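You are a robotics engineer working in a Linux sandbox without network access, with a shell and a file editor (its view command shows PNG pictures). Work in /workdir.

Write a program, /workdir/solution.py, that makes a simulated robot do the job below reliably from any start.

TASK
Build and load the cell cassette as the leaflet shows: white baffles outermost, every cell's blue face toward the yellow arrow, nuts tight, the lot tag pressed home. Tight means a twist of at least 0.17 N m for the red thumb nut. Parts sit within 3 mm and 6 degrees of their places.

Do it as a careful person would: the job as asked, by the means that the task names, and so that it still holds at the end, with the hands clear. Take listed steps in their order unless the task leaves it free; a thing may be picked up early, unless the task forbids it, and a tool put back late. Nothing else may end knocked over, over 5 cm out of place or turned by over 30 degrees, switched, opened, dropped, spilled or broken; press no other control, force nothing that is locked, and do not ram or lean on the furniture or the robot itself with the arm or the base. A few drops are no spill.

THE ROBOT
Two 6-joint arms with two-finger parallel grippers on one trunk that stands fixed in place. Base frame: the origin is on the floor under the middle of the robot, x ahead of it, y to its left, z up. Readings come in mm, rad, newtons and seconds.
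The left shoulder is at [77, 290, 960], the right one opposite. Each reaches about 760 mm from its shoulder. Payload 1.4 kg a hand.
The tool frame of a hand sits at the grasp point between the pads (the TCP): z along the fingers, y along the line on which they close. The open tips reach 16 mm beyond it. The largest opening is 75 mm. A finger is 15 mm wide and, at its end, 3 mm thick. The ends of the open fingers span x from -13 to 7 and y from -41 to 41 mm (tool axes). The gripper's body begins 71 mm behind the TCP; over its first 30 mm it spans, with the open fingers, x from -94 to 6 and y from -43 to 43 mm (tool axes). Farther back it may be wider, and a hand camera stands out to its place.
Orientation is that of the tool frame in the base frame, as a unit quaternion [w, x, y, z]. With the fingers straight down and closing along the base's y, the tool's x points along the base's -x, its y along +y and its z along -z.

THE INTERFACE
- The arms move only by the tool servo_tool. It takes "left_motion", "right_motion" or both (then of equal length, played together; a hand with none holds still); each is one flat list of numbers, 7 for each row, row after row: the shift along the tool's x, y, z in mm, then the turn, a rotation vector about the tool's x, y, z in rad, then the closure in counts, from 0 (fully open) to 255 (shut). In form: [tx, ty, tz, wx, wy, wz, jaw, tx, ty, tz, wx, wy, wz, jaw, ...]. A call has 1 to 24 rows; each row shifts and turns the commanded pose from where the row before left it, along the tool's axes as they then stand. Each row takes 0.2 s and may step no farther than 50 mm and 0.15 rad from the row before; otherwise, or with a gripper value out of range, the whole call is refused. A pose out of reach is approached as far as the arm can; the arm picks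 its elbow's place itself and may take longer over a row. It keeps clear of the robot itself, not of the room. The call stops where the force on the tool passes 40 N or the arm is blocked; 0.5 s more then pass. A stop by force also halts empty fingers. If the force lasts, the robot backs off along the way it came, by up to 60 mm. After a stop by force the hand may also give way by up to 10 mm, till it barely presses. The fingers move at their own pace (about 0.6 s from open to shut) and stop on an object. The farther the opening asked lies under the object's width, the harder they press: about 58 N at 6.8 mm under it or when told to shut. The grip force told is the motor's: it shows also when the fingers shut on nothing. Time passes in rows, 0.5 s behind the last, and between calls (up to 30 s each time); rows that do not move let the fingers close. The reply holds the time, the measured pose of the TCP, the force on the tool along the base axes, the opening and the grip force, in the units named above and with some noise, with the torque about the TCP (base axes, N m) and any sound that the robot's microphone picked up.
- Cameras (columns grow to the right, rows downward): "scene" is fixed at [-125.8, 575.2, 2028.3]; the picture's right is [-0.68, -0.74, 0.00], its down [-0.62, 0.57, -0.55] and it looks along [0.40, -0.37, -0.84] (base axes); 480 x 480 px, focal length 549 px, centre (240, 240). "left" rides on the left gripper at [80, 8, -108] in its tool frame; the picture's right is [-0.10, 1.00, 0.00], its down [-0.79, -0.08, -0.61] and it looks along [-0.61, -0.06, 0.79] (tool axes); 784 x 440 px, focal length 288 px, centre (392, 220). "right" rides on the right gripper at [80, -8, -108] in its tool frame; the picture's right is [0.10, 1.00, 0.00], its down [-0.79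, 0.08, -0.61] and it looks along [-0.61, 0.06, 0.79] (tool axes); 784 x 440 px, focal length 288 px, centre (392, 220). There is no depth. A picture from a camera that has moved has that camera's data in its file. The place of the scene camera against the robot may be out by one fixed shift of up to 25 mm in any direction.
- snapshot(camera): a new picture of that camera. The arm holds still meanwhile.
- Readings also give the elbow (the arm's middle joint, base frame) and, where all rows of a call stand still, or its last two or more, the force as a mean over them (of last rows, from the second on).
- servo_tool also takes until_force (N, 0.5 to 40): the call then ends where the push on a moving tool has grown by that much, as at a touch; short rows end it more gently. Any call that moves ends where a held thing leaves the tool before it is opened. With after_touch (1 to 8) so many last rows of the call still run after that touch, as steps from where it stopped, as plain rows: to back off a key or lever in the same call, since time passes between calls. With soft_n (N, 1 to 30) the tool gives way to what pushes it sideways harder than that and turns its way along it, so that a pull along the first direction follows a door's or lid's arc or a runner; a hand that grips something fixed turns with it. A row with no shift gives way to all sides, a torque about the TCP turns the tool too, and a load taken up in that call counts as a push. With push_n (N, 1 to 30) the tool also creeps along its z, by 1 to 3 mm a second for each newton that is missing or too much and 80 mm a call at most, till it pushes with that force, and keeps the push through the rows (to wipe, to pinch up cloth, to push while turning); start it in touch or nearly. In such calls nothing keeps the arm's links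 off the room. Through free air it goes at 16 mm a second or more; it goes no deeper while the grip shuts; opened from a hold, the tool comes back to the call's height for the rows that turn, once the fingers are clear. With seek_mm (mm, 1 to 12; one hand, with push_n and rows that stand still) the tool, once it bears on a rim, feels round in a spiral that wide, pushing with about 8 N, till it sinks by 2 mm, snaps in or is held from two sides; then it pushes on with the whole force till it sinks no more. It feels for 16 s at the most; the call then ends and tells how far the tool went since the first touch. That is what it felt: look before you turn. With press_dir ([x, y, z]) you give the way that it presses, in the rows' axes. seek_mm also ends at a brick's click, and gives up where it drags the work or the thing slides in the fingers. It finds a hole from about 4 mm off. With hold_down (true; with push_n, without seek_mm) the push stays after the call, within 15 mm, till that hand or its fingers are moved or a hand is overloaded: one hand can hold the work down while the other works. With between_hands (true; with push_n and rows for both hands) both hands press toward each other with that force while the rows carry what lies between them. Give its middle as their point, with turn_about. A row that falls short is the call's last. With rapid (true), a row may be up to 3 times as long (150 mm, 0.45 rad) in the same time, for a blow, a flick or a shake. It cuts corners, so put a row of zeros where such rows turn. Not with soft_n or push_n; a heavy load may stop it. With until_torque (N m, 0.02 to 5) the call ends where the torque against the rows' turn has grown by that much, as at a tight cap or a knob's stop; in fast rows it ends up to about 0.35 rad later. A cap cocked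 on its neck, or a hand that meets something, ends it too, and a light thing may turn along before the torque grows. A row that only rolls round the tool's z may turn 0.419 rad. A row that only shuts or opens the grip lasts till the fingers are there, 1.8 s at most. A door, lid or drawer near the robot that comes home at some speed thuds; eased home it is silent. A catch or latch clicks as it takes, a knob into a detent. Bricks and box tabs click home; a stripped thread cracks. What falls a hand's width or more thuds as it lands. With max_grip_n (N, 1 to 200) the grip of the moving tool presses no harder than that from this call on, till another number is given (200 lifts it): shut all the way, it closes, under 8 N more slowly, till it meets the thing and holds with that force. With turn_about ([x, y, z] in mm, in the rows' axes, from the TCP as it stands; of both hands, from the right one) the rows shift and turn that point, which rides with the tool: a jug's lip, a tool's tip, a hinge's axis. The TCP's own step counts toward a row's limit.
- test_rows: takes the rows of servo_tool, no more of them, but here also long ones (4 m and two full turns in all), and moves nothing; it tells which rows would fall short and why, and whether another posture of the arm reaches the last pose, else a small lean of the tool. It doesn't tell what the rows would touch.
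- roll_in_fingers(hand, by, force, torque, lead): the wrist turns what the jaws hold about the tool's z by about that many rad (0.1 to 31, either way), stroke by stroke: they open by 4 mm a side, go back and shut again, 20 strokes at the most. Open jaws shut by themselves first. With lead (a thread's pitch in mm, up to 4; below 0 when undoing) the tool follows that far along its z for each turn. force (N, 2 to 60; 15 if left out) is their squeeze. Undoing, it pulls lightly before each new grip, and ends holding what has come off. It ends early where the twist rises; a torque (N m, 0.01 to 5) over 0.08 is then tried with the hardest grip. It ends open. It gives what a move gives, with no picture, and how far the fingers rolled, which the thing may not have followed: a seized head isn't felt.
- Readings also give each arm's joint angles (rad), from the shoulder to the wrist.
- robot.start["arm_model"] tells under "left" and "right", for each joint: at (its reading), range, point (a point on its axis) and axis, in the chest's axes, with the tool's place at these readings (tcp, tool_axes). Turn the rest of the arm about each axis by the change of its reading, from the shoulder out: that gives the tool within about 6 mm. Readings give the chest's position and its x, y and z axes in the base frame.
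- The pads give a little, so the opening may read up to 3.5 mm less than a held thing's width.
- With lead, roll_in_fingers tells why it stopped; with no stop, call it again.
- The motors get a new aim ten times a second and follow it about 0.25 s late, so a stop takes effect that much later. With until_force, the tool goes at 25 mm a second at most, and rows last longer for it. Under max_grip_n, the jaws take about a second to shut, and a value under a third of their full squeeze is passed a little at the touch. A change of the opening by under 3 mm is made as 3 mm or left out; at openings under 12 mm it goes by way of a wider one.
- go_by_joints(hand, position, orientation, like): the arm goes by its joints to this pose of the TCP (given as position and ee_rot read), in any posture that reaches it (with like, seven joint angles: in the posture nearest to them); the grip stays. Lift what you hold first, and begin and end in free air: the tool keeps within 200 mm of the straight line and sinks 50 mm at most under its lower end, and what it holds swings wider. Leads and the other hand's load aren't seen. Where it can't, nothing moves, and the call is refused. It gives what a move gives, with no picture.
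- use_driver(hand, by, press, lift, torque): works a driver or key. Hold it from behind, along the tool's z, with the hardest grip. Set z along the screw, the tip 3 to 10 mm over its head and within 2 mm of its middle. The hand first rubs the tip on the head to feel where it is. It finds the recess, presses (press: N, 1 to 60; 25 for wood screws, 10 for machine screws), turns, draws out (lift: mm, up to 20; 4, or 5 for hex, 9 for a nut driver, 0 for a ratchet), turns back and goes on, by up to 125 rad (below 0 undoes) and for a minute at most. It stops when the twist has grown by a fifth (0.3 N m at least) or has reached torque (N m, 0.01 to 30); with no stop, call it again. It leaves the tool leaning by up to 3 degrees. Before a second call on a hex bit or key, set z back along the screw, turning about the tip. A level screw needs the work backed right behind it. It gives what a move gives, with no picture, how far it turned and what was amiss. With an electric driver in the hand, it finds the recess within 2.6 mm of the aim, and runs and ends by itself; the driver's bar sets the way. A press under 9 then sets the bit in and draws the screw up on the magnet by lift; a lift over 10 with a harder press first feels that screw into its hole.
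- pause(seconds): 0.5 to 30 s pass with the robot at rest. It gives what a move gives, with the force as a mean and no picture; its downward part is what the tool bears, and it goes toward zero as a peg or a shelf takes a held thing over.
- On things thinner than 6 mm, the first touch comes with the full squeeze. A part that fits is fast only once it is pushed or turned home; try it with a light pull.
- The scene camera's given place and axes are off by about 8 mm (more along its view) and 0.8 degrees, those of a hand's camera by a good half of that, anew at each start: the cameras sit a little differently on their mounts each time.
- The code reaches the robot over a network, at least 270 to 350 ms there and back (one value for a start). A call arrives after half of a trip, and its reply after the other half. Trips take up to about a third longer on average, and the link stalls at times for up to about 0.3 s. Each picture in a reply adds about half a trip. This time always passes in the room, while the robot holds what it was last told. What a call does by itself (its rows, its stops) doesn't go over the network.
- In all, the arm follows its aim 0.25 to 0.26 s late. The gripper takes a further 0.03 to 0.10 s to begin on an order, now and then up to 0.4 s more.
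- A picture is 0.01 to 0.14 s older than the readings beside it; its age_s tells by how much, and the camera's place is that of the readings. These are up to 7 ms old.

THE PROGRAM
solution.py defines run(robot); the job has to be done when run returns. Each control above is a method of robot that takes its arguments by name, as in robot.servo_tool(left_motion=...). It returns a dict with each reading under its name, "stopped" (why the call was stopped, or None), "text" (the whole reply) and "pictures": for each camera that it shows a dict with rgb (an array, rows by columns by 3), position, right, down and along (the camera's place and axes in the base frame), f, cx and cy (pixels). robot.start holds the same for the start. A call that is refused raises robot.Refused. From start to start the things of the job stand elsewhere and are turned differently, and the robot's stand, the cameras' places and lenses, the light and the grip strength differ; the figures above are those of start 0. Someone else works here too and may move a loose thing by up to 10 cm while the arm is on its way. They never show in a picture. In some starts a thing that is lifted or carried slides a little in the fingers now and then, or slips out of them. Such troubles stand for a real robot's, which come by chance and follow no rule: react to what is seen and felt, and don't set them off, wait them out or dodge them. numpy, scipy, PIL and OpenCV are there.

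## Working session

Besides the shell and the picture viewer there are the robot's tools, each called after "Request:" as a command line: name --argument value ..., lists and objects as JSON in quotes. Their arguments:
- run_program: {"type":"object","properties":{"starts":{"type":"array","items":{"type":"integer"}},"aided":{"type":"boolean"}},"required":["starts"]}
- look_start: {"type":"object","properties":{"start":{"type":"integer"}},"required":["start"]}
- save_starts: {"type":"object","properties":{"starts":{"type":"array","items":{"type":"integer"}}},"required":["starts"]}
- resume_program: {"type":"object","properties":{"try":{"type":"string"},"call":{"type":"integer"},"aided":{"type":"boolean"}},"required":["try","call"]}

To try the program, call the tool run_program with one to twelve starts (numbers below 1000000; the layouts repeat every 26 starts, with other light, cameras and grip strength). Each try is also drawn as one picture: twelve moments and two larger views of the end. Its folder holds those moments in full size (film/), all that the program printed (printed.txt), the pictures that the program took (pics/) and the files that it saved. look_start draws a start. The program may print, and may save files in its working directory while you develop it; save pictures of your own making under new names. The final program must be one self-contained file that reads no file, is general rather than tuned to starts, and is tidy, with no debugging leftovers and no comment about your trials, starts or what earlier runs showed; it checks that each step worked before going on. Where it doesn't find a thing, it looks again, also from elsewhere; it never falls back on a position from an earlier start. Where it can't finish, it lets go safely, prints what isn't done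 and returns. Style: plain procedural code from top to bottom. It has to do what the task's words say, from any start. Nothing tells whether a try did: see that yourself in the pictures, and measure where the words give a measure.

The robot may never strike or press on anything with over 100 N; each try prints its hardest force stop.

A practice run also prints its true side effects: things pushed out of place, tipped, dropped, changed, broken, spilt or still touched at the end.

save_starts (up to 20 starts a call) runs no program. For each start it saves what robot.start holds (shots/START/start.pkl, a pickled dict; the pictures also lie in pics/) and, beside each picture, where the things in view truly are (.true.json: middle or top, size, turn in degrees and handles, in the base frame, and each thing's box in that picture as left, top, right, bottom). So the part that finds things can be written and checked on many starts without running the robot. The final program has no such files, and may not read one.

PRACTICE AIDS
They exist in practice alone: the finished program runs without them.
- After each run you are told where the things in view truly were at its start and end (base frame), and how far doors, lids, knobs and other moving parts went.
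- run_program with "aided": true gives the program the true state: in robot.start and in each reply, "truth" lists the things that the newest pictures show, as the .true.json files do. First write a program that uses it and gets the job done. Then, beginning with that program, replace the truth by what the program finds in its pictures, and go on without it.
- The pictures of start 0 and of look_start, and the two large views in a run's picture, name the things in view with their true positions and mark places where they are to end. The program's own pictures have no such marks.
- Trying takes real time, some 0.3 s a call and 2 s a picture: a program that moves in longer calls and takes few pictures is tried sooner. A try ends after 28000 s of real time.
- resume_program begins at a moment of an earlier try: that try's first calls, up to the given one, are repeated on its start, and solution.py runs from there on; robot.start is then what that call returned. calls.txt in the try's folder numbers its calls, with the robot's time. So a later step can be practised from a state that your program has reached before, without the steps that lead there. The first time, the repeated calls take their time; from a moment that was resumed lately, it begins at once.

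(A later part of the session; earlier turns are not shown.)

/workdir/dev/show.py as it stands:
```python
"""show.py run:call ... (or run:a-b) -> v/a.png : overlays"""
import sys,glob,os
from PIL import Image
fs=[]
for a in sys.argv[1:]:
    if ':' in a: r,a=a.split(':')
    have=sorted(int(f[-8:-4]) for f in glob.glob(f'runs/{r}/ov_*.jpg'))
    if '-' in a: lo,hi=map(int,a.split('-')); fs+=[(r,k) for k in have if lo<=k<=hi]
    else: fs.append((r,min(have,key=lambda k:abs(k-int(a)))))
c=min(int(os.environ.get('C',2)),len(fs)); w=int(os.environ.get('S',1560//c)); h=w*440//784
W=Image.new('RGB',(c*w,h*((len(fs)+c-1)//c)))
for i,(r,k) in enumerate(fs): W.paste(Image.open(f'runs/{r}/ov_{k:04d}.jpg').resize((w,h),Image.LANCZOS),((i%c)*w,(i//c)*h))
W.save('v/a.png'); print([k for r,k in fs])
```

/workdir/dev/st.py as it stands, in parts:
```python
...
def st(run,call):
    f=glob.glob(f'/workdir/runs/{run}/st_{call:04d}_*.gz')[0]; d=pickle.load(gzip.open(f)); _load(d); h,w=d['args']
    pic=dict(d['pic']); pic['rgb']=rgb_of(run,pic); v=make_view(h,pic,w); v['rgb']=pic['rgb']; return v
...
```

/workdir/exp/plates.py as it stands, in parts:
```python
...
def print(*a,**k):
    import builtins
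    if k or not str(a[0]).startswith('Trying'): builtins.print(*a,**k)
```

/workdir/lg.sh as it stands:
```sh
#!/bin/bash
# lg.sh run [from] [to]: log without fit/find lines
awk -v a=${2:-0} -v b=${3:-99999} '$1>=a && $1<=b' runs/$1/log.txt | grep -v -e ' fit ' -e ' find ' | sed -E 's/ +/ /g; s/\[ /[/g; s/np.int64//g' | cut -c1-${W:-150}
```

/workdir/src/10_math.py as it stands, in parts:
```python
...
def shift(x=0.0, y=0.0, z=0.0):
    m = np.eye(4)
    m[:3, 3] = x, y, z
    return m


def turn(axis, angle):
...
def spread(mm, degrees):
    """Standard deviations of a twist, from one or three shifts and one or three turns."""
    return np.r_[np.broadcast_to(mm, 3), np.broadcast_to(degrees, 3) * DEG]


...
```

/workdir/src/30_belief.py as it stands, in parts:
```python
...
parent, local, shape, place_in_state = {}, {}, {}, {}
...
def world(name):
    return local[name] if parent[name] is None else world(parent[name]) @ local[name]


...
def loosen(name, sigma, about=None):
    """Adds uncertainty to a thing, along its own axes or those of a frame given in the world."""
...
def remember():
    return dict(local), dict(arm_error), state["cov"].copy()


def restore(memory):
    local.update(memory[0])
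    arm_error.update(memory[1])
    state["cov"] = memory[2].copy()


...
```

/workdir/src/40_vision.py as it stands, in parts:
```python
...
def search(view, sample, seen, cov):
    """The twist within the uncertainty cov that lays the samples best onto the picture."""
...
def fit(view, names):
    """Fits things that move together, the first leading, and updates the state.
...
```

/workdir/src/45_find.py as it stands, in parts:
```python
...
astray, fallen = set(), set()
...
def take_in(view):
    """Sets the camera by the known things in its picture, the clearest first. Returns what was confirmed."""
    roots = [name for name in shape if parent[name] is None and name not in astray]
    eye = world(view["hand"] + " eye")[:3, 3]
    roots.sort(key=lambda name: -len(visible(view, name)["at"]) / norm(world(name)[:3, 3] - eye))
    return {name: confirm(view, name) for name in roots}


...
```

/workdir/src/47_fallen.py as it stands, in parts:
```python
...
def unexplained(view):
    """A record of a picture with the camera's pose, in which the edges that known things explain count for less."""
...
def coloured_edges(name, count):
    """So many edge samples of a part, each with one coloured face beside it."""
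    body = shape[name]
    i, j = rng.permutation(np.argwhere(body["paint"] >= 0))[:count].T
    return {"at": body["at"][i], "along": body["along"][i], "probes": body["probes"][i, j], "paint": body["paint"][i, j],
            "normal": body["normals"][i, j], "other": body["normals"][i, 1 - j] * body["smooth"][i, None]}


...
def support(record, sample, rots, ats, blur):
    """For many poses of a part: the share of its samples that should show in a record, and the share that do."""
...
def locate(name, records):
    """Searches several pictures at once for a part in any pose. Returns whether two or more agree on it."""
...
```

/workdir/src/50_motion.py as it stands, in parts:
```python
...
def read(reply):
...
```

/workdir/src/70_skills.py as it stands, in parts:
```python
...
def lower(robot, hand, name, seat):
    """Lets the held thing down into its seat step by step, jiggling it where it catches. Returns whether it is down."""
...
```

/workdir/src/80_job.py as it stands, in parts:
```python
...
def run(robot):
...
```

```bash
cd /workdir; for s in 90 98; do echo == $s; W=140 ./lg.sh 033_start$s | grep -E "DROPP|LIES|LOCATE|FOUND|SKIP|TROUBLE|HANDOVER|TRANSFER|IN SEAT|STOPOVER|DRAGGED|POOR" | awk '{k=$3 $4 $5; if(k!=p) print; p=k}' | head -36; done
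```

```text
== 90
24 69.1 TRANSFER end plate 1 left [-114. 0. 10.] [0.31 0.15 -0.94]
59 154.6 IN SEAT end plate 1 [0.37 0.15 0.09] True
59 154.6 TRANSFER end plate 2 left [114. 0. 10.] [0.31 0.15 -0.94]
70 179.3 DROPPING end plate 2 [552.4 427.89 887.26]
73 183.0 TROUBLE let go
76 190.7 LIES end plate [519.0, 371.0, 765.0] 89.0 100
78 198.3 LOCATE end plate 2 [523.47 368.97 764.7 ] [0.98 0.09 0.15] [0.46 0.18] [0.71 0.65]
82 217.8 FOUND end plate 2 [523.28 368.51 765.24] [0.98 0.09 0.17]
92 246.2 LIES end plate [518.0, 368.0, 780.0] 93.0 100
92 246.2 HANDOVER end plate 2 left (array([[-0.95, -0.22, 0.24, 336.99],
96 264.1 LIES end plate [344.0, 12.0, 951.0] -2.0 139
106 289.4 HANDOVER end plate 2 right None
108 297.6 LIES end plate [330.0, 28.0, 794.0] 1.0 179
117 313.5 TRANSFER end plate 2 left [114. 0. 10.] [0. -0.34 -0.94]
124 334.9 TROUBLE end plate 2 is not where it was
129 352.7 LOCATE end plate 2 [330.67 29.32 775.86] [0. -0.01 1. ] [0.63 0.63] [0.65 0.67]
133 375.4 FOUND end plate 2 [330.77 29.22 773.7 ] [-0. 0. 1.]
133 375.4 TRANSFER end plate 2 left [114. 0. 10.] [0. -0.17 -0.98]
138 388.1 TROUBLE end plate 2 is not where it was
143 406.9 LOCATE end plate 2 [331.05 29.58 773.78] [-0.01 0.02 1. ] [0.66 0.66] [0.66 0.71]
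147 428.7 FOUND end plate 2 [330.8 29.23 773.49] [0. 0. 1.]
147 428.7 TRANSFER end plate 2 left [114. 0. 10.] [0. -0.5 -0.87]
149 435.1 TROUBLE end plate 2 is not where it was
153 449.5 LOCATE end plate 2 [330.69 28.81 774.56] [0. -0.02 1. ] [0.66 0.66] [0.67 0.71]
157 469.7 FOUND end plate 2 [330.69 29.01 773.6 ] [0. 0. 1.]
157 469.7 TRANSFER end plate 2 left [114. 0. 10.] [0. -0.34 -0.94]
167 492.9 LIES end plate [327.0, 33.0, 791.0] 1.0 179
200 567.5 IN SEAT end plate 2 [0.23 0.12 0.6 ] True
200 567.5 TRANSFER comb 2 left [0. 66.5 54. ] [0. -0.01 -1. ]
805 1871.6 LIES end plate [539.0, 229.0, 783.0] 70.0 180
873 2023.4 TRANSFER comb 2 left [0. 66.5 54. ] [0.34 0.06 -0.94]
== 98
20 59.0 TRANSFER end plate 2 left [-114. 0. 10.] [0.61 0.05 -0.79]
31 94.8 DROPPING end plate 2 [617.38 295.82 893.93]
34 98.8 TROUBLE let go
37 102.9 LIES end plate [632.0, 261.0, 760.0] -159.0 90
39 109.6 LOCATE end plate 2 [618.12 248.27 765.2 ] [-0.97 -0.24 -0.06] [0.47 0.51] [0.35 0.57]
60 217.0 FOUND end plate 2 [632.43 253.13 761.22] [1. 0. 0.]
71 244.0 LIES end plate [628.0, 261.0, 771.0] 170.0 91
71 244.0 HANDOVER end plate 2 left (array([[-0.95, -0.17, 0.25, 391.42],
75 263.9 LIES end plate [400.0, -19.0, 947.0] 2.0 144
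75 263.9 TROUBLE end plate 2 is not where it was
75 263.9 HANDOVER end plate 2 left (array([[-0.99, 0.08, 0.09, 317.04],
79 281.9 LIES end plate [327.0, -74.0, 924.0] 8.0 113
79 281.9 TROUBLE end plate 2 is not where it was
79 281.9 HANDOVER end plate 2 left (array([[-0.96, 0.18, 0.19, 364.21],
84 301.6 LIES end plate [374.0, 80.0, 944.0] 18.0 131
84 301.6 TROUBLE end plate 2 is not where it was
84 301.6 HANDOVER end plate 2 left (array([[-0.7 , -0.57, 0.44, 298.87],
89 320.8 LIES end plate [316.0, -89.0, 919.0] -19.0 136
89 320.8 TROUBLE end plate 2 is not where it was
89 320.8 HANDOVER end plate 2 left (array([[-0.67, -0.55, 0.49, 296.07],
93 337.1 LIES end plate [314.0, -12.0, 902.0] -25.0 139
93 337.1 TROUBLE end plate 2 is not where it was
94 342.6 HANDOVER end plate 2 left (array([[-0.34, -0.6 , 0.73, 347.54],
98 356.8 LIES end plate [377.0, 22.0, 969.0] -45.0 122
108 380.7 TRANSFER end plate 2 right [114. 0. 10.] [-0.2 0.85 -0.48]
110 387.9 LIES end plate [474.0, -98.0, 883.0] -88.0 178
144 461.5 IN SEAT end plate 2 [0.42 -0.03 -0.3 ] True
144 461.5 TRANSFER end plate 1 left [-114. 0. 10.] [0.61 0.05 -0.79]
169 525.1 TROUBLE stopped in row 5 (left hand): the held thing left the tool; the commanded pose is now the measured one
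171 528.9 IN SEAT end plate 1 [0.56 0.21 -0.39] True
171 528.9 TRANSFER comb 1 left [0. -66.5 54. ] [0.17 -0.03 -0.99]
432 1133.1 TROUBLE stopped in row 10 (left hand): the held thing left the tool; the commanded pose is now the measured one
437 1147.4 LOCATE comb 1 [422.36 430.71 750.52] [-0.03 1. -0.06] [0.4 0.21] [0.49 0.67]
441 1164.8 FOUND comb 1 [422.28 430.46 749.75] [-0. 1. -0.01]
451 1199.8 HANDOVER comb 1 left (array([[0.77, 0.33, -0.55, 408.07],
466 1239.6 TRANSFER comb 1 right [0. -66.5 54. ] [0.42 0.81 -0.4 ]
```

```bash
cd /workdir && cat > dev/epi.py <<'EOF'
"""epi.py run... : one line for each drop episode"""
import sys,re
for r in sys.argv[1:]:
    ep=None; print('==',r)
    def flush():
        if ep:
            o=[]
            for e in ep['ev']:
                if o and o[-1][0]==e: o[-1][1]+=1
                else: o.append([e,1])
            print(f" {ep['call']} {ep['name']} z{ep['z']} lies {ep['lies']} {ep['t1']-ep['t']:.0f}s:",' '.join(e+(f'*{n}' if n>1 else '') for e,n in o)[:230])
    for l in open(f'runs/{r}/log.txt'):
        w=l.split()
        if len(w)<3 or not w[0].isdigit() or w[1]=='None': continue
        c,t,k=int(w[0]),float(w[1]),w[2]
        if k=='DROPPING':
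            flush(); m=re.search(r'DROPPING (.*?) \[(.*)\]',l); ep=dict(call=c,t=t,t1=t,name=m[1].replace(' ',''),z=round(float(m[2].split()[2]))-740,lies=None,ev=[],end=False); continue
        if not ep or ep['end']: continue
        ep['t1']=t
        if k=='LIES' and not ep['lies']: ep['lies']=re.sub(r'\.0|[\[\],]','',l[l.index('['):].strip())
        if k=='LOCATE': ep['ev'].append('l')
        if k=='FOUND': ep['ev'].append(f'F{c}')
        if k=='HANDOVER': ep['ev'].append('H-' if 'None' in l else 'H')
        if k=='TRANSFER': ep['ev'].append('T')
        if k in('STOPOVER','DRAGGED','RAKE'): ep['ev'].append(k[:4].lower())
        if k=='TROUBLE' and 'let go' not in l: ep['ev'].append('!'+('gone' if 'not where' in l else 'nogrip' if 'no grip' in l else 'left' if 'left the' in l else w[3]))
        if k=='IN' and w[3]=='SEAT' and 'True' in l: ep['ev'].append(f'SEAT{c}'); ep['end']=True
        if k=='SKIP': ep['ev'].append(f'SKIP{c}:'+('slow' if 'slow' in l else 'noway')); ep['end']=True
    flush()
EOF
python dev/epi.py $(ls runs | grep ^033)
```

```text
== 033_start101
 67 endplate2 z154 lies 534 255 760 -91 90 141s: l F78 H T SEAT124
 194 baffle1 z146 lies 640 -177 753 -7 85 180s: l*2 F211 drag T
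 244 baffle2 z162 lies 460 -127 779 -169 14 107s: l F256 T SEAT287
 347 cell6 z157 lies 502 -122 771 179 15 96s: l F358 T SEAT387
 397 cell4 z156 lies 459 -195 797 -120 25 94s: l F410 T
 422 cell7 z158 lies 577 -283 772 -120 90 233s: l F433 T !gone l F443 T !gone l F454 H T SEAT505
 526 cell3 z156 lies 485 3 788 -122 102 187s: l*2 F543 H T SEAT594
 606 cell1 z159 lies 463 -127 778 -169 26 98s: l F618 T SEAT647
 657 cell2 z156 lies 421 -156 780 -148 90 161s: l*2 F671 H T SEAT716
 737 cell5 z106 lies 298 -350 2 -177 90 68s: l*3
== 033_start103
 68 endplate2 z153 lies 475 391 770 64 90 137s: l F79 H T SEAT125
 199 baffle1 z153 lies 525 -134 814 -158 90 144s: l F210 H T SEAT257
 268 baffle2 z139 lies 548 -160 797 -106 22 500s: l*3 F290 T !gone l*4 F319 T !nogrip l F337 T !gone l*2 F359 T !gone l*2 F377 T !gone l*2 F393 SKIP393:slow
 405 cell1 z171 lies 549 -161 796 -106 21 106s: l F416 T SEAT448
 459 cell6 z156 lies 476 -23 810 -163 45 113s: l F473 T SEAT504
 514 cell3 z156 lies 492 -72 771 166 18 232s: l F526 stop drag T SEAT600
 611 cell7 z158 lies 490 -93 789 -132 25 126s: l F626 T SEAT662
== 033_start78
 70 endplate2 z159 lies 428 430 770 124 90 155s: l F81 H T SEAT131
 224 baffle1 z138 lies 558 -218 814 -91 90 152s: l F235 H T SEAT284
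 296 baffle2 z133 lies None 157s: l F307 T !gone T !gone l F323 T SEAT356
 366 cell7 z158 lies 313 -149 751 6 81 185s: l*3 F385 H T SEAT431
 442 cell6 z158 lies 464 -121 751 -160 91 193s: l*2 F456 drag T
 499 cell4 z158 lies 490 28 762 -144 90 125s: l*2 F516 T
 527 cell1 z158 lies 461 43 765 124 90 311s: l F544 H H- !nogrip l F612 T
 624 cell5 z156 lies 485 -115 785 -116 13 308s: l F635 T
== 033_start79
 69 endplate2 z144 lies 457 371 750 97 97 153s: l F80 H T SEAT133
 213 baffle1 z195 lies 445 -184 798 94 97 134s: l*4 F229 T
 241 baffle2 z162 lies 550 -257 785 -75 48 131s: l F252 T SEAT293
 305 cell2 z172 lies 444 -173 802 98 90 167s: l*2 F331 T SEAT364
 376 cell4 z172 lies 488 -211 770 -164 21 112s: l F389 T SEAT420
 432 cell3 z171 lies 445 -177 799 85 90 402s: l F451 stop drag T !gone T !gone l F528 drag T SEAT579
 590 cell1 z160 lies 411 -211 766 178 58 106s: l*2 F604 T
 616 cell5 z159 lies 411 -212 766 179 59 160s: l F627 H T SEAT673
 685 cell7 z157 lies 353 -285 757 -58 120 90s: l F697 T
 709 cell6 z159 lies 420 -178 787 108 97 25s: l*2
== 033_start80
 30 endplate2 z143 lies 508 278 760 -171 90 460s: l F42 H !gone H !gone H !gone H !gone H !gone H !gone H !gone H !gone H !gone H !gone H !gone H !gone H !gone H !gone H !gone H !gone H !gone H !gone H !gone
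== 033_start82
 70 endplate2 z159 lies None 110s: l F81 T SEAT120
 219 baffle1 z163 lies 467 -29 772 -171 14 110s: l F230 T SEAT265
 276 baffle2 z180 lies 500 -73 794 -108 28 126s: l F290 T SEAT324
 334 cell3 z157 lies 491 -111 792 -109 44 345s: l*3 F366 stop !left l F385 drag T
 415 cell7 z158 lies 494 -106 793 -109 42 88s: l F427 T
 438 cell4 z181 lies None 4s: SKIP441:slow
 506 cell6 z170 lies 416 -93 781 157 90 483s: l*3 F523 T !gone l*3 F553 !nogrip l*3 F579 !gone l F590 H T SEAT644
 654 cell2 z158 lies 495 -110 787 -108 47 109s: l F667 H
== 033_start84
 66 endplate2 z160 lies 416 245 765 -92 89 147s: l F77 H T SEAT127
 213 baffle1 z146 lies 421 -198 794 84 96 154s: l F224 H T SEAT271
 283 baffle2 z203 lies 335 -219 751 -1 82 146s: l F294 stop drag SKIP338:noway
 349 cell2 z157 lies 383 -201 750 -146 92 475s: l*6 F386 drag*4 T !gone l*2 F468 SKIP468:slow
 481 cell1 z142 lies 312 -125 792 45 85 169s: l*2 F495 H T SEAT544
 556 cell4 z142 lies 331 -216 758 -118 90 268s: l*4 F594 !gone l*2 F608 T
 620 cell5 z130 lies 369 4 814 44 90 177s: l*3 F643 T !gone l F658 SKIP658:slow
== 033_start85
 31 endplate2 z144 lies 504 269 756 -89 71 367s: l F43 stop drag T !gone l F102 drag T SEAT154
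== 033_start87
 31 endplate2 z156 lies 599 327 746 88 90 405s: l F43 stop !left l F63 stop drag*3 T SEAT175
== 033_start88
 69 endplate2 z153 lies 537 -11 778 -68 64 152s: l F81 H T SEAT129
 312 baffle1 z143 lies 526 -131 791 -51 50 365s: l F323 drag T !out stop drag*2 T !out T SEAT431
 444 baffle2 z171 lies None 107s: l F457 T SEAT490
 500 cell7 z156 lies 471 -114 765 -1 97 87s: l F512 T
 522 cell3 z158 lies None 104s: l F533 T SEAT564
 624 cell1 z138 lies 352 -174 786 -30 90 138s: l*2 F641 T SEAT675
 687 cell2 z129 lies None 105s: l F698 T SEAT730
 742 cell5 z155 lies 359 -106 751 -130 107 165s: l*3 F765 rake
== 033_start90
 70 endplate2 z147 lies 519 371 765 89 100 388s: l F82 H H- T !gone l F133 T !gone l F147 T !gone l F157 T SEAT200
== 033_start98
 31 endplate2 z154 lies 632 261 760 -159 90 367s: l*3 F60 H !gone H !gone H !gone H !gone H !gone H T SEAT144
```

```bash
cd /workdir && for s in 82 88 101 79 103 78 84; do echo == $s; grep LIES runs/033_start$s/log.txt | awk '$NF>170' | grep -E "78[123]\.0\]" | cut -c1-90; done; ls runs/033_start82 | grep -v -E "^(ov|st|cp)_"; ls runs/033_start82/film | head -20
```

```text
== 82
639 1941.5    LIES half-cut sol [489.0, 26.0, 782.0] 0.0 180
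660 2001.0    LIES half-cut sol [489.0, 25.0, 782.0] 0.0 179
== 88
670 1756.5    LIES half-cut sol [514.0, 50.0, 782.0] -139.0 180
675 1763.9    LIES half-cut sol [515.0, 50.0, 782.0] -139.0 180
== 101
500 1361.2    LIES half-cut sol [488.0, 85.0, 782.0] 1.0 180
505 1368.8    LIES half-cut sol [488.0, 86.0, 782.0] 1.0 180
589 1647.0    LIES half-cut sol [490.0, -2.0, 782.0] 2.0 180
711 1965.8    LIES half-cut sol [487.0, 63.0, 782.0] 2.0 180
== 79
== 103
252 615.9    LIES baffle plate [496.0, 159.0, 782.0] 177.0 180
566 1626.7    LIES baffle plate [430.0, 168.0, 782.0] -171.0 180
== 78
279 700.0    LIES baffle plate [491.0, 145.0, 783.0] 174.0 180
488 1287.5    LIES baffle plate [415.0, 135.0, 782.0] -154.0 180
605 1703.3    LIES baffle plate [416.0, 134.0, 782.0] -154.0 180
670 1904.9    LIES baffle plate [416.0, 133.0, 782.0] -154.0 179
== 84
266 653.6    LIES baffle plate [442.0, 39.0, 782.0] 161.0 180
338 842.0    LIES baffle plate [424.0, 62.0, 782.0] 147.0 180
404 1127.8    LIES baffle plate [423.0, 76.0, 782.0] 144.0 180
448 1293.6    LIES baffle plate [418.0, 82.0, 782.0] 146.0 180
calls.txt
film
film.png
log.txt
pics
printed.txt
solution.py
00_0s.png
01_73s.png
02_115s.png
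03_200s.png
04_318s.png
05_437s.png
06_688s.png
07_907s.png
08_1194s.png
09_1471s.png
10_1723s.png
11_2100s.png
```

```bash
cd /workdir && W=150 ./lg.sh 033_start80 30 62 | grep -v -E "arrive|route|tooth|^ *\[" | head -24; awk '$1>=50 && $1<=62' runs/033_start80/log.txt | grep "fit end plate 2" | cut -c1-70 | head -12; C=3 python dev/show.py 033_start80:40-62
```

```text
30 90.3 DROPPING end plate 2 [506.64 287.7 882.73]
31 90.3 TEXT servo_tool heard: thud
33 94.3 TROUBLE let go
33 94.3 CHECKPOINT end plate 1 wall 236 cpu 38
36 98.3 SOUGHT comb 1 False
36 98.3 LIES end plate [508.0, 278.0, 760.0] -171.0 90
38 104.9 SOUGHT comb 1 False
38 104.9 LOCATE end plate 2 [508.13 276.33 759.76] [-1. -0.01 -0.03] [0.57 0.53] [0.73 0.73]
42 125.0 FOUND end plate 2 [508.28 276.98 760.1 ] [-1. -0. -0.02]
42 125.0 CHECKPOINT end plate 1 wall 293 cpu 53
48 146.1 at grasp end plate 2 [-0.1 -1.6 -1.15 0.43 -0.13 0.05] [-0.5, 0.1, 0.5]
49 148.0 shut 65.2
51 150.1 LIES end plate [504.0, 276.0, 778.0] -140.0 90
51 150.1 in hand [-0.1 0.03 1.13 -0.42 0.08 -0.51]
51 150.1 CHECKPOINT end plate 1 wall 336 cpu 63
51 150.1 HANDOVER end plate 2 left (array([[0.85, 0.41, 0.33, 349.49],
55 169.1 TRUE end plate 2 [-113.4 154.3 153. ] err [1.9 0.8 -0.3] tilt 141
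55 169.1 LIES end plate [355.0, -76.0, 893.0] -14.0 141
58 175.5 TRUE end plate 2 [-113.3 155.3 153. ] err [2. -0.1 -0.7] tilt 141
58 175.5 TROUBLE end plate 2 is not where it was
59 180.8 CHECKPOINT end plate 1 wall 387 cpu 68
59 180.8 HANDOVER end plate 2 left (array([[0.5 , 0.71, 0.5 , 356.5 ],
51 150.1   fit end plate 2 0 0.79 878.88
51 150.1   fit end plate 2 1 0.79 879.48
51 150.1   fit end plate 2 4 0.79 879.74
55 169.1   fit end plate 2 0 0.74 842.43
55 169.1   fit end plate 2 1 0.74 845.06
55 169.1   fit end plate 2 4 0.73 578.0
58 175.5   fit end plate 2 0 0.67 1023.83
58 175.5   fit end plate 2 1 0.67 1024.25
58 175.5   fit end plate 2 4 0.68 1005.06
[40, 42, 44, 47, 51, 55, 58]
```

View /workdir/v/a.png

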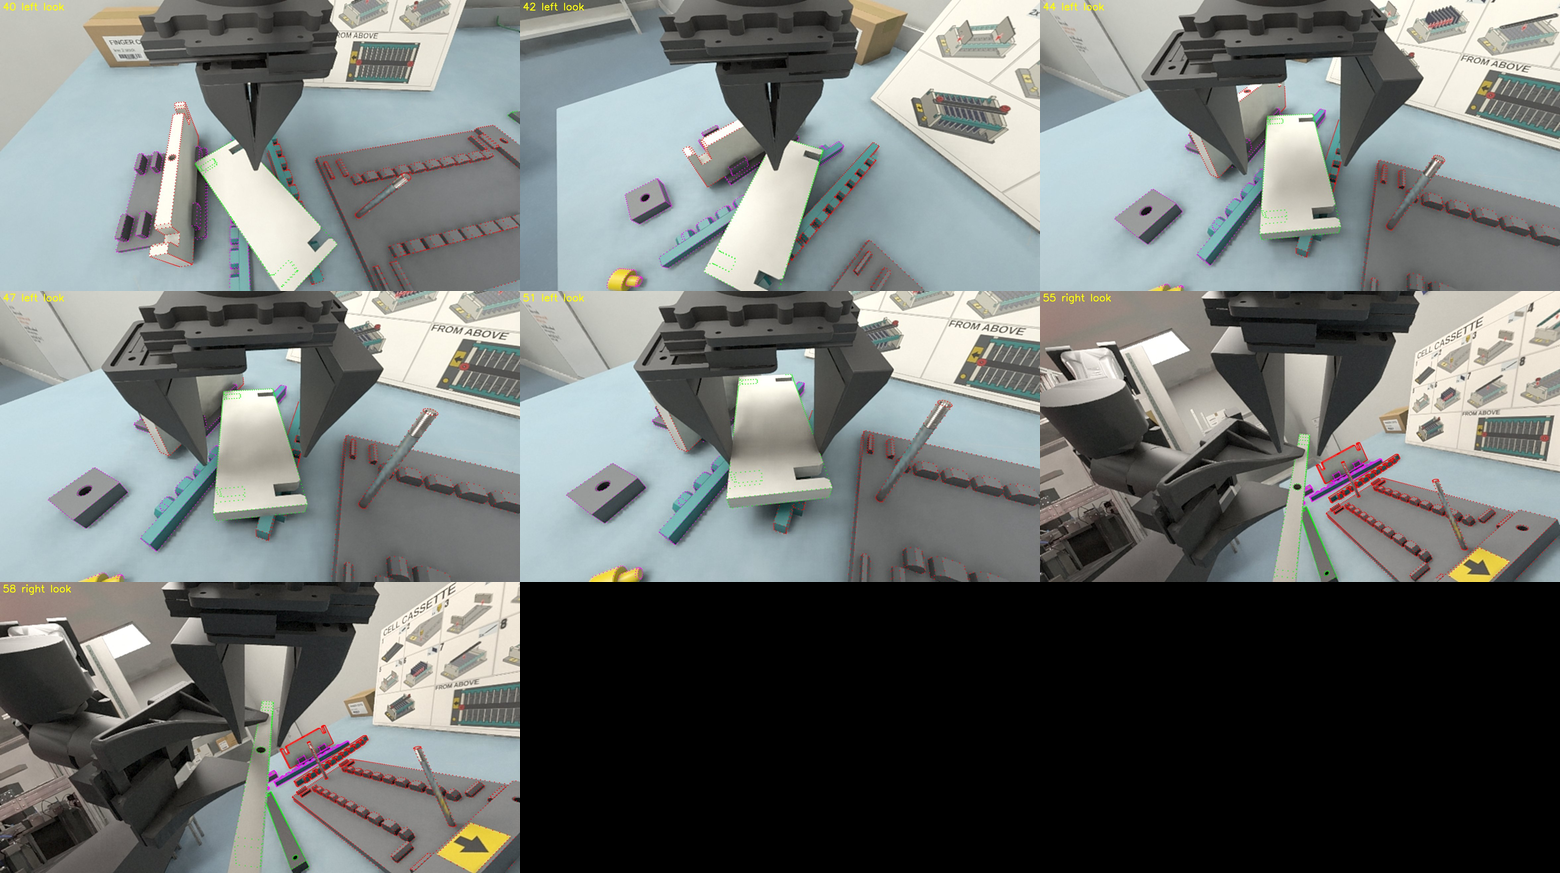

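```bash
cd /workdir && sed -n 1,148p src/40_vision.py
```

```text
# ---------------------------------------------------------------- pictures

def camera_pose(hand, picture):
    u, _, v = np.linalg.svd(np.array([picture["right"], picture["down"], picture["along"]]).T)
    return frame(u @ v, picture["position"] - listed_shift[hand])


def distances(mask):
    return cv2.distanceTransform((~mask).astype(np.uint8), cv2.DIST_L2, 3).clip(0, 1000)


def learn_table_colour(view):
    """The bare table has the commonest of the bright colours in the work area."""
    spots = np.array(list(itertools.product(range(340, 640, 8), range(-480, 480, 8), [TABLE])))
    uv = project(view, carry(inverse(world(view["hand"] + " eye")), spots)).astype(int)
    uv = uv[in_picture(view, uv)]
    pixels = view["image"][uv[:, 1], uv[:, 0]]
    pixels = pixels[pixels[:, 1:].min(1) > 0.6 * np.percentile(pixels[:, 1:].min(1), 95)]
    table_colour[view["hand"]] = np.median(pixels[pixels[:, 2] >= pixels[:, 0]], 0)


def colour_masks(view):
    """Sorts the pixels by their colour against that of the table, in the order of COLOURS."""
    c = np.log((view["image"] + 8) / (table_colour[view["hand"]] + 8))
    light, warm, green = c.mean(2), c[..., 0] - c[..., 2], c[..., 1] - (c[..., 0] + c[..., 2]) / 2
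    bare = (abs(warm) < 0.12) & (abs(green) < 0.07) & (light > -0.6)
    nearby = [cv2.blur(cv2.blur(layer.astype(np.float32), (81, 81)), (81, 81)) for layer in (light * bare, bare)]
    light = light - nearby[0] / (nearby[1] + 0.01)
    neutral = (warm > 0.1) & (warm < 0.75) & (abs(green) < 0.2)
    return [(light < -0.75) | (neutral & (light < -0.08)), neutral & (light > -0.08), (green > 0.2) & (warm < 0.1),
            (warm > 0.65) & (green < -0.17), (warm > 0.9) & (green > 0.2),
            (light < -0.4) & (warm < 0.05) & (green < -0.05), bare, neutral]


def make_view(hand, picture, width):
    """Takes in a picture: the distance of each pixel to edges of eight directions and to each colour."""
    image = cv2.GaussianBlur(picture["rgb"].astype(np.float32), (0, 0), 0.7)
    view = {"hand": hand, "image": image, "width": width, "f": picture["f"], "anchored": False,
            "centre": np.array([picture["cx"], picture["cy"]]) - 0.5,
            "joints": backward(hand, camera_pose(hand, picture) @ inverse(listed_mount[hand]))}
    stand_at(view)
    if hand not in table_colour:
        learn_table_colour(view)
    view["floor"] = 0.35 * float(table_colour[hand].mean())
    scale = (1 / (cv2.blur(image.mean(2), (5, 5)) + view["floor"]))[..., None] / 4
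    gx, gy = cv2.Sobel(image, cv2.CV_32F, 1, 0) * scale, cv2.Sobel(image, cv2.CV_32F, 0, 1) * scale
    view["faint"] = max(0.03, 3 * float(np.median(np.sqrt((gx ** 2 + gy ** 2).sum(2)))))
    edges = cv2.Canny((gx * 4000).astype(np.int16), (gy * 4000).astype(np.int16),
                      2400 * view["faint"], 4000 * view["faint"], L2gradient=True) > 0
    angle = np.arctan2(2 * (gx * gy).sum(2), (gx ** 2 - gy ** 2).sum(2))[edges]
    maps = []
    for k in range(8):
        alike = edges.copy()
        alike[edges] = abs(wrap(angle - k * math.pi / 4)) < 0.75
        maps.append(distances(alike))
    view["maps"] = np.array(maps + [distances(mask) for mask in colour_masks(view)])
    return view


def stand_at(view):
    """Puts the arm where it took the picture. Its unmodelled error fades as the posture changes."""
    hand = view["hand"]
    kept = math.exp(-norm(view["joints"] - seen_from.get(hand, 9)) / 0.6)
    part = place_in_state[hand]
    state["cov"][part, :] *= kept
    state["cov"][:, part] *= kept
    local[hand] = twist(untwist(local[hand]) * kept)
    loosen(hand, ARM_MISFIT * math.sqrt(1.02 - kept ** 2))
    seen_from[hand] = view["joints"]
    set_joints(hand, view["joints"])
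    set_opening(hand, view["width"])


def project(view, points):
    return points[..., :2] / np.maximum(points[..., 2:], 5) * view["f"] + view["centre"]


def tangents(points, along):
    t = along[..., :2] * points[..., 2:] - points[..., :2] * along[..., 2:]
    return t / (norm(t)[..., None] + 1e-9)


def directions(points, along):
    """In which of the eight directions these edges run in the picture."""
    t = tangents(points, along)
    return np.round(np.arctan2(t[..., 0], -t[..., 1]) * 8 / math.pi).astype(int) % 8


def in_picture(view, uv, border=4):
    height, width = view["image"].shape[:2]
    return (uv[..., 0] > border) & (uv[..., 0] < width - border - 1) & (uv[..., 1] > border) \
        & (uv[..., 1] < height - border - 1)


def behind(body, points, eye, margin):
    """Which points a model hides from the eye, all in the model's frame."""
    hidden = np.zeros(len(points), bool)
    with np.errstate(divide="ignore", invalid="ignore"):
        ends = (np.array([body["low"] - 2, body["high"] + 2])[:, None] - points) / (eye - points)
        near = np.flatnonzero(np.maximum(ends.min(0).max(1), 0) < np.minimum(ends.max(0).min(1), 1))
        points = points[near]
        for planes in body["planes"] if len(near) else ():
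            rate = planes[:, :3] @ (eye - points).T
            t = (margin - planes[:, 3:] - planes[:, :3] @ points.T) / rate
            hidden[near] |= np.where(rate < 0, t, 0).max(0).clip(0) < np.where(rate >= 0, t, 1).min(0).clip(None, 1)
    return hidden


def unhidden(name, points, eye, blockers):
    """The indices of those points of a thing that none of the blockers hides from the point eye."""
    k, pose = np.arange(len(points)), world(name)
    for other in blockers:
        if len(k):
            back = inverse(world(other))
            k = k[~behind(shape[other], carry(back @ pose, points[k]), carry(back, eye), -0.05 if other == name else 0.7)]
    return k


def exposed(name, eye, blockers, view=None):
    """The edge samples of a thing that show from the point eye, and the colour probes beside them."""
    m, pose = shape[name], world(name)
    rays = carry(inverse(pose), eye) - m["at"]
    facing = (m["normals"] * rays[:, None]).sum(2) / norm(rays)[:, None]
    k = np.flatnonzero(np.where(m["smooth"], facing.prod(1) < 0, facing.max(1) > 0))
    if view:
        points = carry(inverse(world(view["hand"] + " eye")) @ pose, m["at"][k])
        k = k[(points[:, 2] > 15) & in_picture(view, project(view, points))]
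    k = k[unhidden(name, m["at"][k], eye, blockers)]
    painted = (m["paint"][k] >= 0) & (facing[k] > 0.33)
    probes = m["probes"][k][painted]
    shown = unhidden(name, probes, eye, blockers)
    return {"at": m["at"][k], "along": m["along"][k], "probes": probes[shown], "paint": m["paint"][k][painted][shown]}


def visible(view, name):
    return exposed(name, world(view["hand"] + " eye")[:3, 3], set(shape) - astray | {name}, view)


def closeness(view, sample, rots, ats, blur, ignored=None):
    """For many poses in the camera's frame: how near the samples fall to fitting edges and colours."""
    rots = rots.transpose(0, 2, 1).astype(np.float32)
    points = sample["at"].astype(np.float32) @ rots + ats[:, None].astype(np.float32)
    direction = directions(points, sample["along"].astype(np.float32) @ rots)
    probes = sample["probes"].astype(np.float32) @ rots + ats[:, None].astype(np.float32)
    scores = []
    for where, layer in ((points, direction), (probes, 8 + sample["paint"])):
```

```bash
cd /workdir && cat > /tmp/t1.py <<'EOF'
exec(open('/workdir/dev/st.py').read())
run,name=sys.argv[1],sys.argv[2]; calls=list(map(int,sys.argv[3:]))
recs=[]
for c in calls[:2]:
    v=st(run,c); take_in(v); recs.append(unexplained(v))
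VERB=1
for k in range(3):
    mem=remember(); locate(name,recs); p=world(name); print(p[:3,2]); restore(mem)
centre=(shape[name]['low']+shape[name]['high'])/2
sample=coloured_edges(name,3000); print(len(sample['at']))
for ax in (None,X,Y,Z):
    q=p if ax is None else p@shift(*centre)@turn(ax,math.pi)@shift(*-centre)
    print(ax,q[:3,2],[np.ravel(support(r,sample,q[None,:3,:3],q[None,:3,3],1.0)) for r in recs])
VERB=0
for c in calls[2:]:
    v=st(run,c); astray.discard(name); take_in(v); p=world(name); out=[]
    for ax in (None,X):
        mem=remember(); local[name]=local[name] if ax is None else local[name]@shift(*centre)@turn(ax,math.pi)@shift(*-centre)
        loosen(name,spread(1,1)); out.append(np.array(fit(v,[name])[name])); restore(mem)
    print(c,*out)
EOF
export OMP_NUM_THREADS=1; python /tmp/t1.py 033_start80 "end plate 2" 36 38 40 42 44; python dev/epi.py 033_start90 >/dev/null; ls runs/033_start90/st_00[78]*
```

```text
LOCATE end plate 2 [507.92 277.35 761.19] [ 1.    0.01 -0.01] [0.6  0.54] [0.7  0.73]
[-0.54  0.84 -0.01]
LOCATE end plate 2 [507.67 277.2  761.85] [ 1.    0.01 -0.03] [0.59 0.52] [0.7  0.66]
[-0.54  0.84 -0.03]
LOCATE end plate 2 [508.32 276.91 760.6 ] [ 1.    0.   -0.03] [0.58 0.55] [0.69 0.7 ]
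[-0.54  0.84 -0.03]
488
None [-0.54  0.84 -0.03] [array([0.58, 0.41]), array([0.52, 0.37])]
0 [ 0.54 -0.84  0.03] [array([0.35, 0.31]), array([0.33, 0.29])]
1 [ 0.54 -0.84  0.03] [array([0.35, 0.31]), array([0.33, 0.29])]
2 [-0.54  0.84 -0.03] [array([0.58, 0.41]), array([0.52, 0.37])]
40 [  0.58   0.98 944.78] [  0.95   1.   856.81]
42 [  0.63   0.99 771.97] [  0.94   1.   850.47]
44 [  0.59   0.99 852.98] [  0.88   1.   835.84]
runs/033_start90/st_0076_left.gz
runs/033_start90/st_0078_left.gz
runs/033_start90/st_0080_left.gz
runs/033_start90/st_0082_left.gz
runs/033_start90/st_0084_left.gz
runs/033_start90/st_0088_left.gz
```

```bash
cd /workdir && for s in 85 87; do W=130 ./lg.sh 033_start$s 31 260 | grep -E "LIES|FOUND|SKIP|TROUBLE|HANDOVER|TRANSFER|IN SEAT|STOPOVER|DRAGGED|RAKE" | head -18; echo; done; C=3 python dev/show.py 033_start85:41 43 150 033_start87:41 43 172
```

```text
34 93.6 TROUBLE let go
37 97.5 LIES end plate [504.0, 269.0, 756.0] -89.0 71
43 120.6 FOUND end plate 2 [503.4 269.18 755.87] [-0.95 0. 0.32]
43 120.6 STOPOVER bar left [402.93 558.11] 0
87 236.9 LIES end plate [502.0, 266.0, 746.0] 88.0 90
87 236.9 DRAGGED base [-1.61 3.09 -0.03 -0.02 0.01 -0.16] [-0.29 -1.14 -0.89 -0.94 0.08 -0.41]
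87 236.9 TRANSFER end plate 2 right [114. 0. 10.] [0.15 0.94 -0.32]
91 253.5 TROUBLE end plate 2 is not where it was
102 294.4 FOUND end plate 2 [501.32 266.34 745.67] [-1. 0. 0.]
121 358.6 DRAGGED base [-5.58 1.85 -0.01 -0.02 0.01 2.09] [-0.22 -0.92 -0.82 -0.47 -0.49 0.31]
121 358.6 TRANSFER end plate 1 left [-114. 0. 10.] [0.34 0.03 -0.94]
154 457.2 IN SEAT end plate 1 [0.01 0.72 -0.07] True
154 457.2 IN SEAT end plate 1 [0.01 0.72 -0.07] True
177 529.4 DRAGGED base [4.98 -0.96 0.03 -0.01 0.02 0.3 ] [1.17 1.59 -1.01 0.22 0.4 0.97]
177 529.4 SKIP end plate 2 no way to mount end plate 2
177 529.4 TRANSFER comb 1 left [0. -66.5 54. ] [0. 0. -1.]
206 620.0 IN SEAT comb 1 [-2.16 -1.29 7.21 -6.2 -1.6 -35.5 ] False
207 620.0 IN SEAT comb 1 [-0.31 -0.29 1.37 -4.06 -2.99 -39.72] False

34 95.1 TROUBLE let go
37 99.7 LIES end plate [599.0, 327.0, 746.0] 88.0 90
43 120.0 FOUND end plate 2 [596.99 324.36 746.08] [-1. 0. -0.]
43 120.0 STOPOVER comb 2 left [477.15 514.93] 0
53 150.5 TROUBLE stopped in row 4 (left hand): the held thing left the tool; the commanded pose is now the measured one
63 178.1 FOUND comb 2 [609.31 278.27 747.08] [0. 0.01 1. ]
63 178.1 STOPOVER bar left [478.55 512.66] 0
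104 284.8 DRAGGED base [-1.97 -0.55 0.03 -0.02 0. 0.89] [0.41 -0.92 -0.09 0.21 0.2 0.11]
123 339.6 DRAGGED base [0.48 1.24 0. -0.02 0. -0.08] [0.09 -0.77 -1.64 -0.47 0.53 -0.34]
138 390.4 DRAGGED base [-0.5 6.8 0.03 -0.01 0.01 0.37] [-0.55 -0.71 -1.85 -1.24 0.84 0.16]
138 390.4 TRANSFER end plate 1 left [-114. 0. 10.] [0.5 -0.05 -0.87]
175 496.6 IN SEAT end plate 1 [-0.15 0.29 -0.5 ] True
175 496.6 IN SEAT end plate 1 [-0.15 0.29 -0.5 ] True
195 558.6 DRAGGED base [5.67 1.98 0.07 -0.01 0.02 0.52] [0.5 -0.42 -2.46 -0.82 0.84 0.65]
195 558.6 SKIP end plate 2 slow
195 558.6 TRANSFER comb 1 left [0. -66.5 54. ] [0.18 -0.01 -0.98]
224 646.0 IN SEAT comb 1 [-0.25 -1.27 1.06 -3.72 -0.12 -38.58] False
225 646.0 IN SEAT comb 1 [-0.12 -1.16 0.93 -3.67 -0.05 -39.1 ] False

[41, 43, 149, 41, 43, 170]
```

View /workdir/v/a.png

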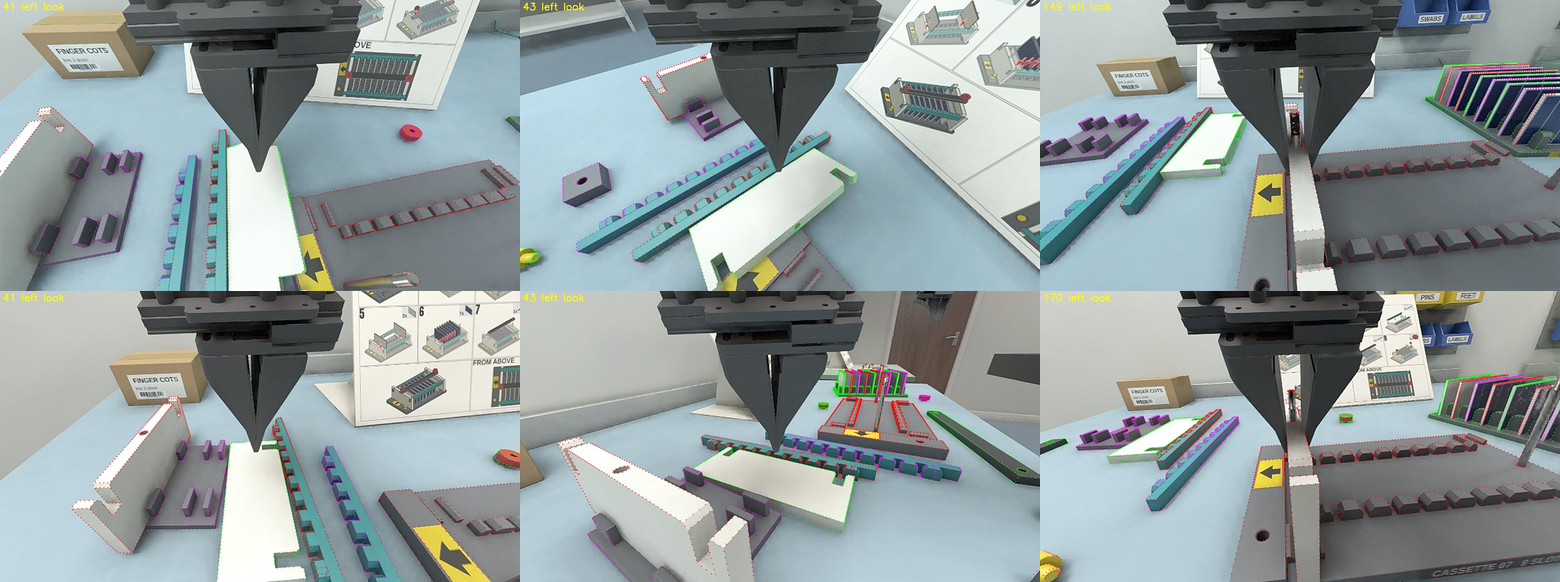

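```bash
cd /workdir && C=4 S=390 python dev/show.py 033_start78:456 516 544 635 033_start79:229 451 604 697 033_start82:366 427 523 033_start84:294 386 594 643 033_start88:323 512 765 033_start103:290 033_start101:211
```

```text
[456, 516, 544, 635, 229, 451, 604, 697, 366, 427, 523, 294, 386, 594, 643, 323, 512, 765, 290, 211]
```

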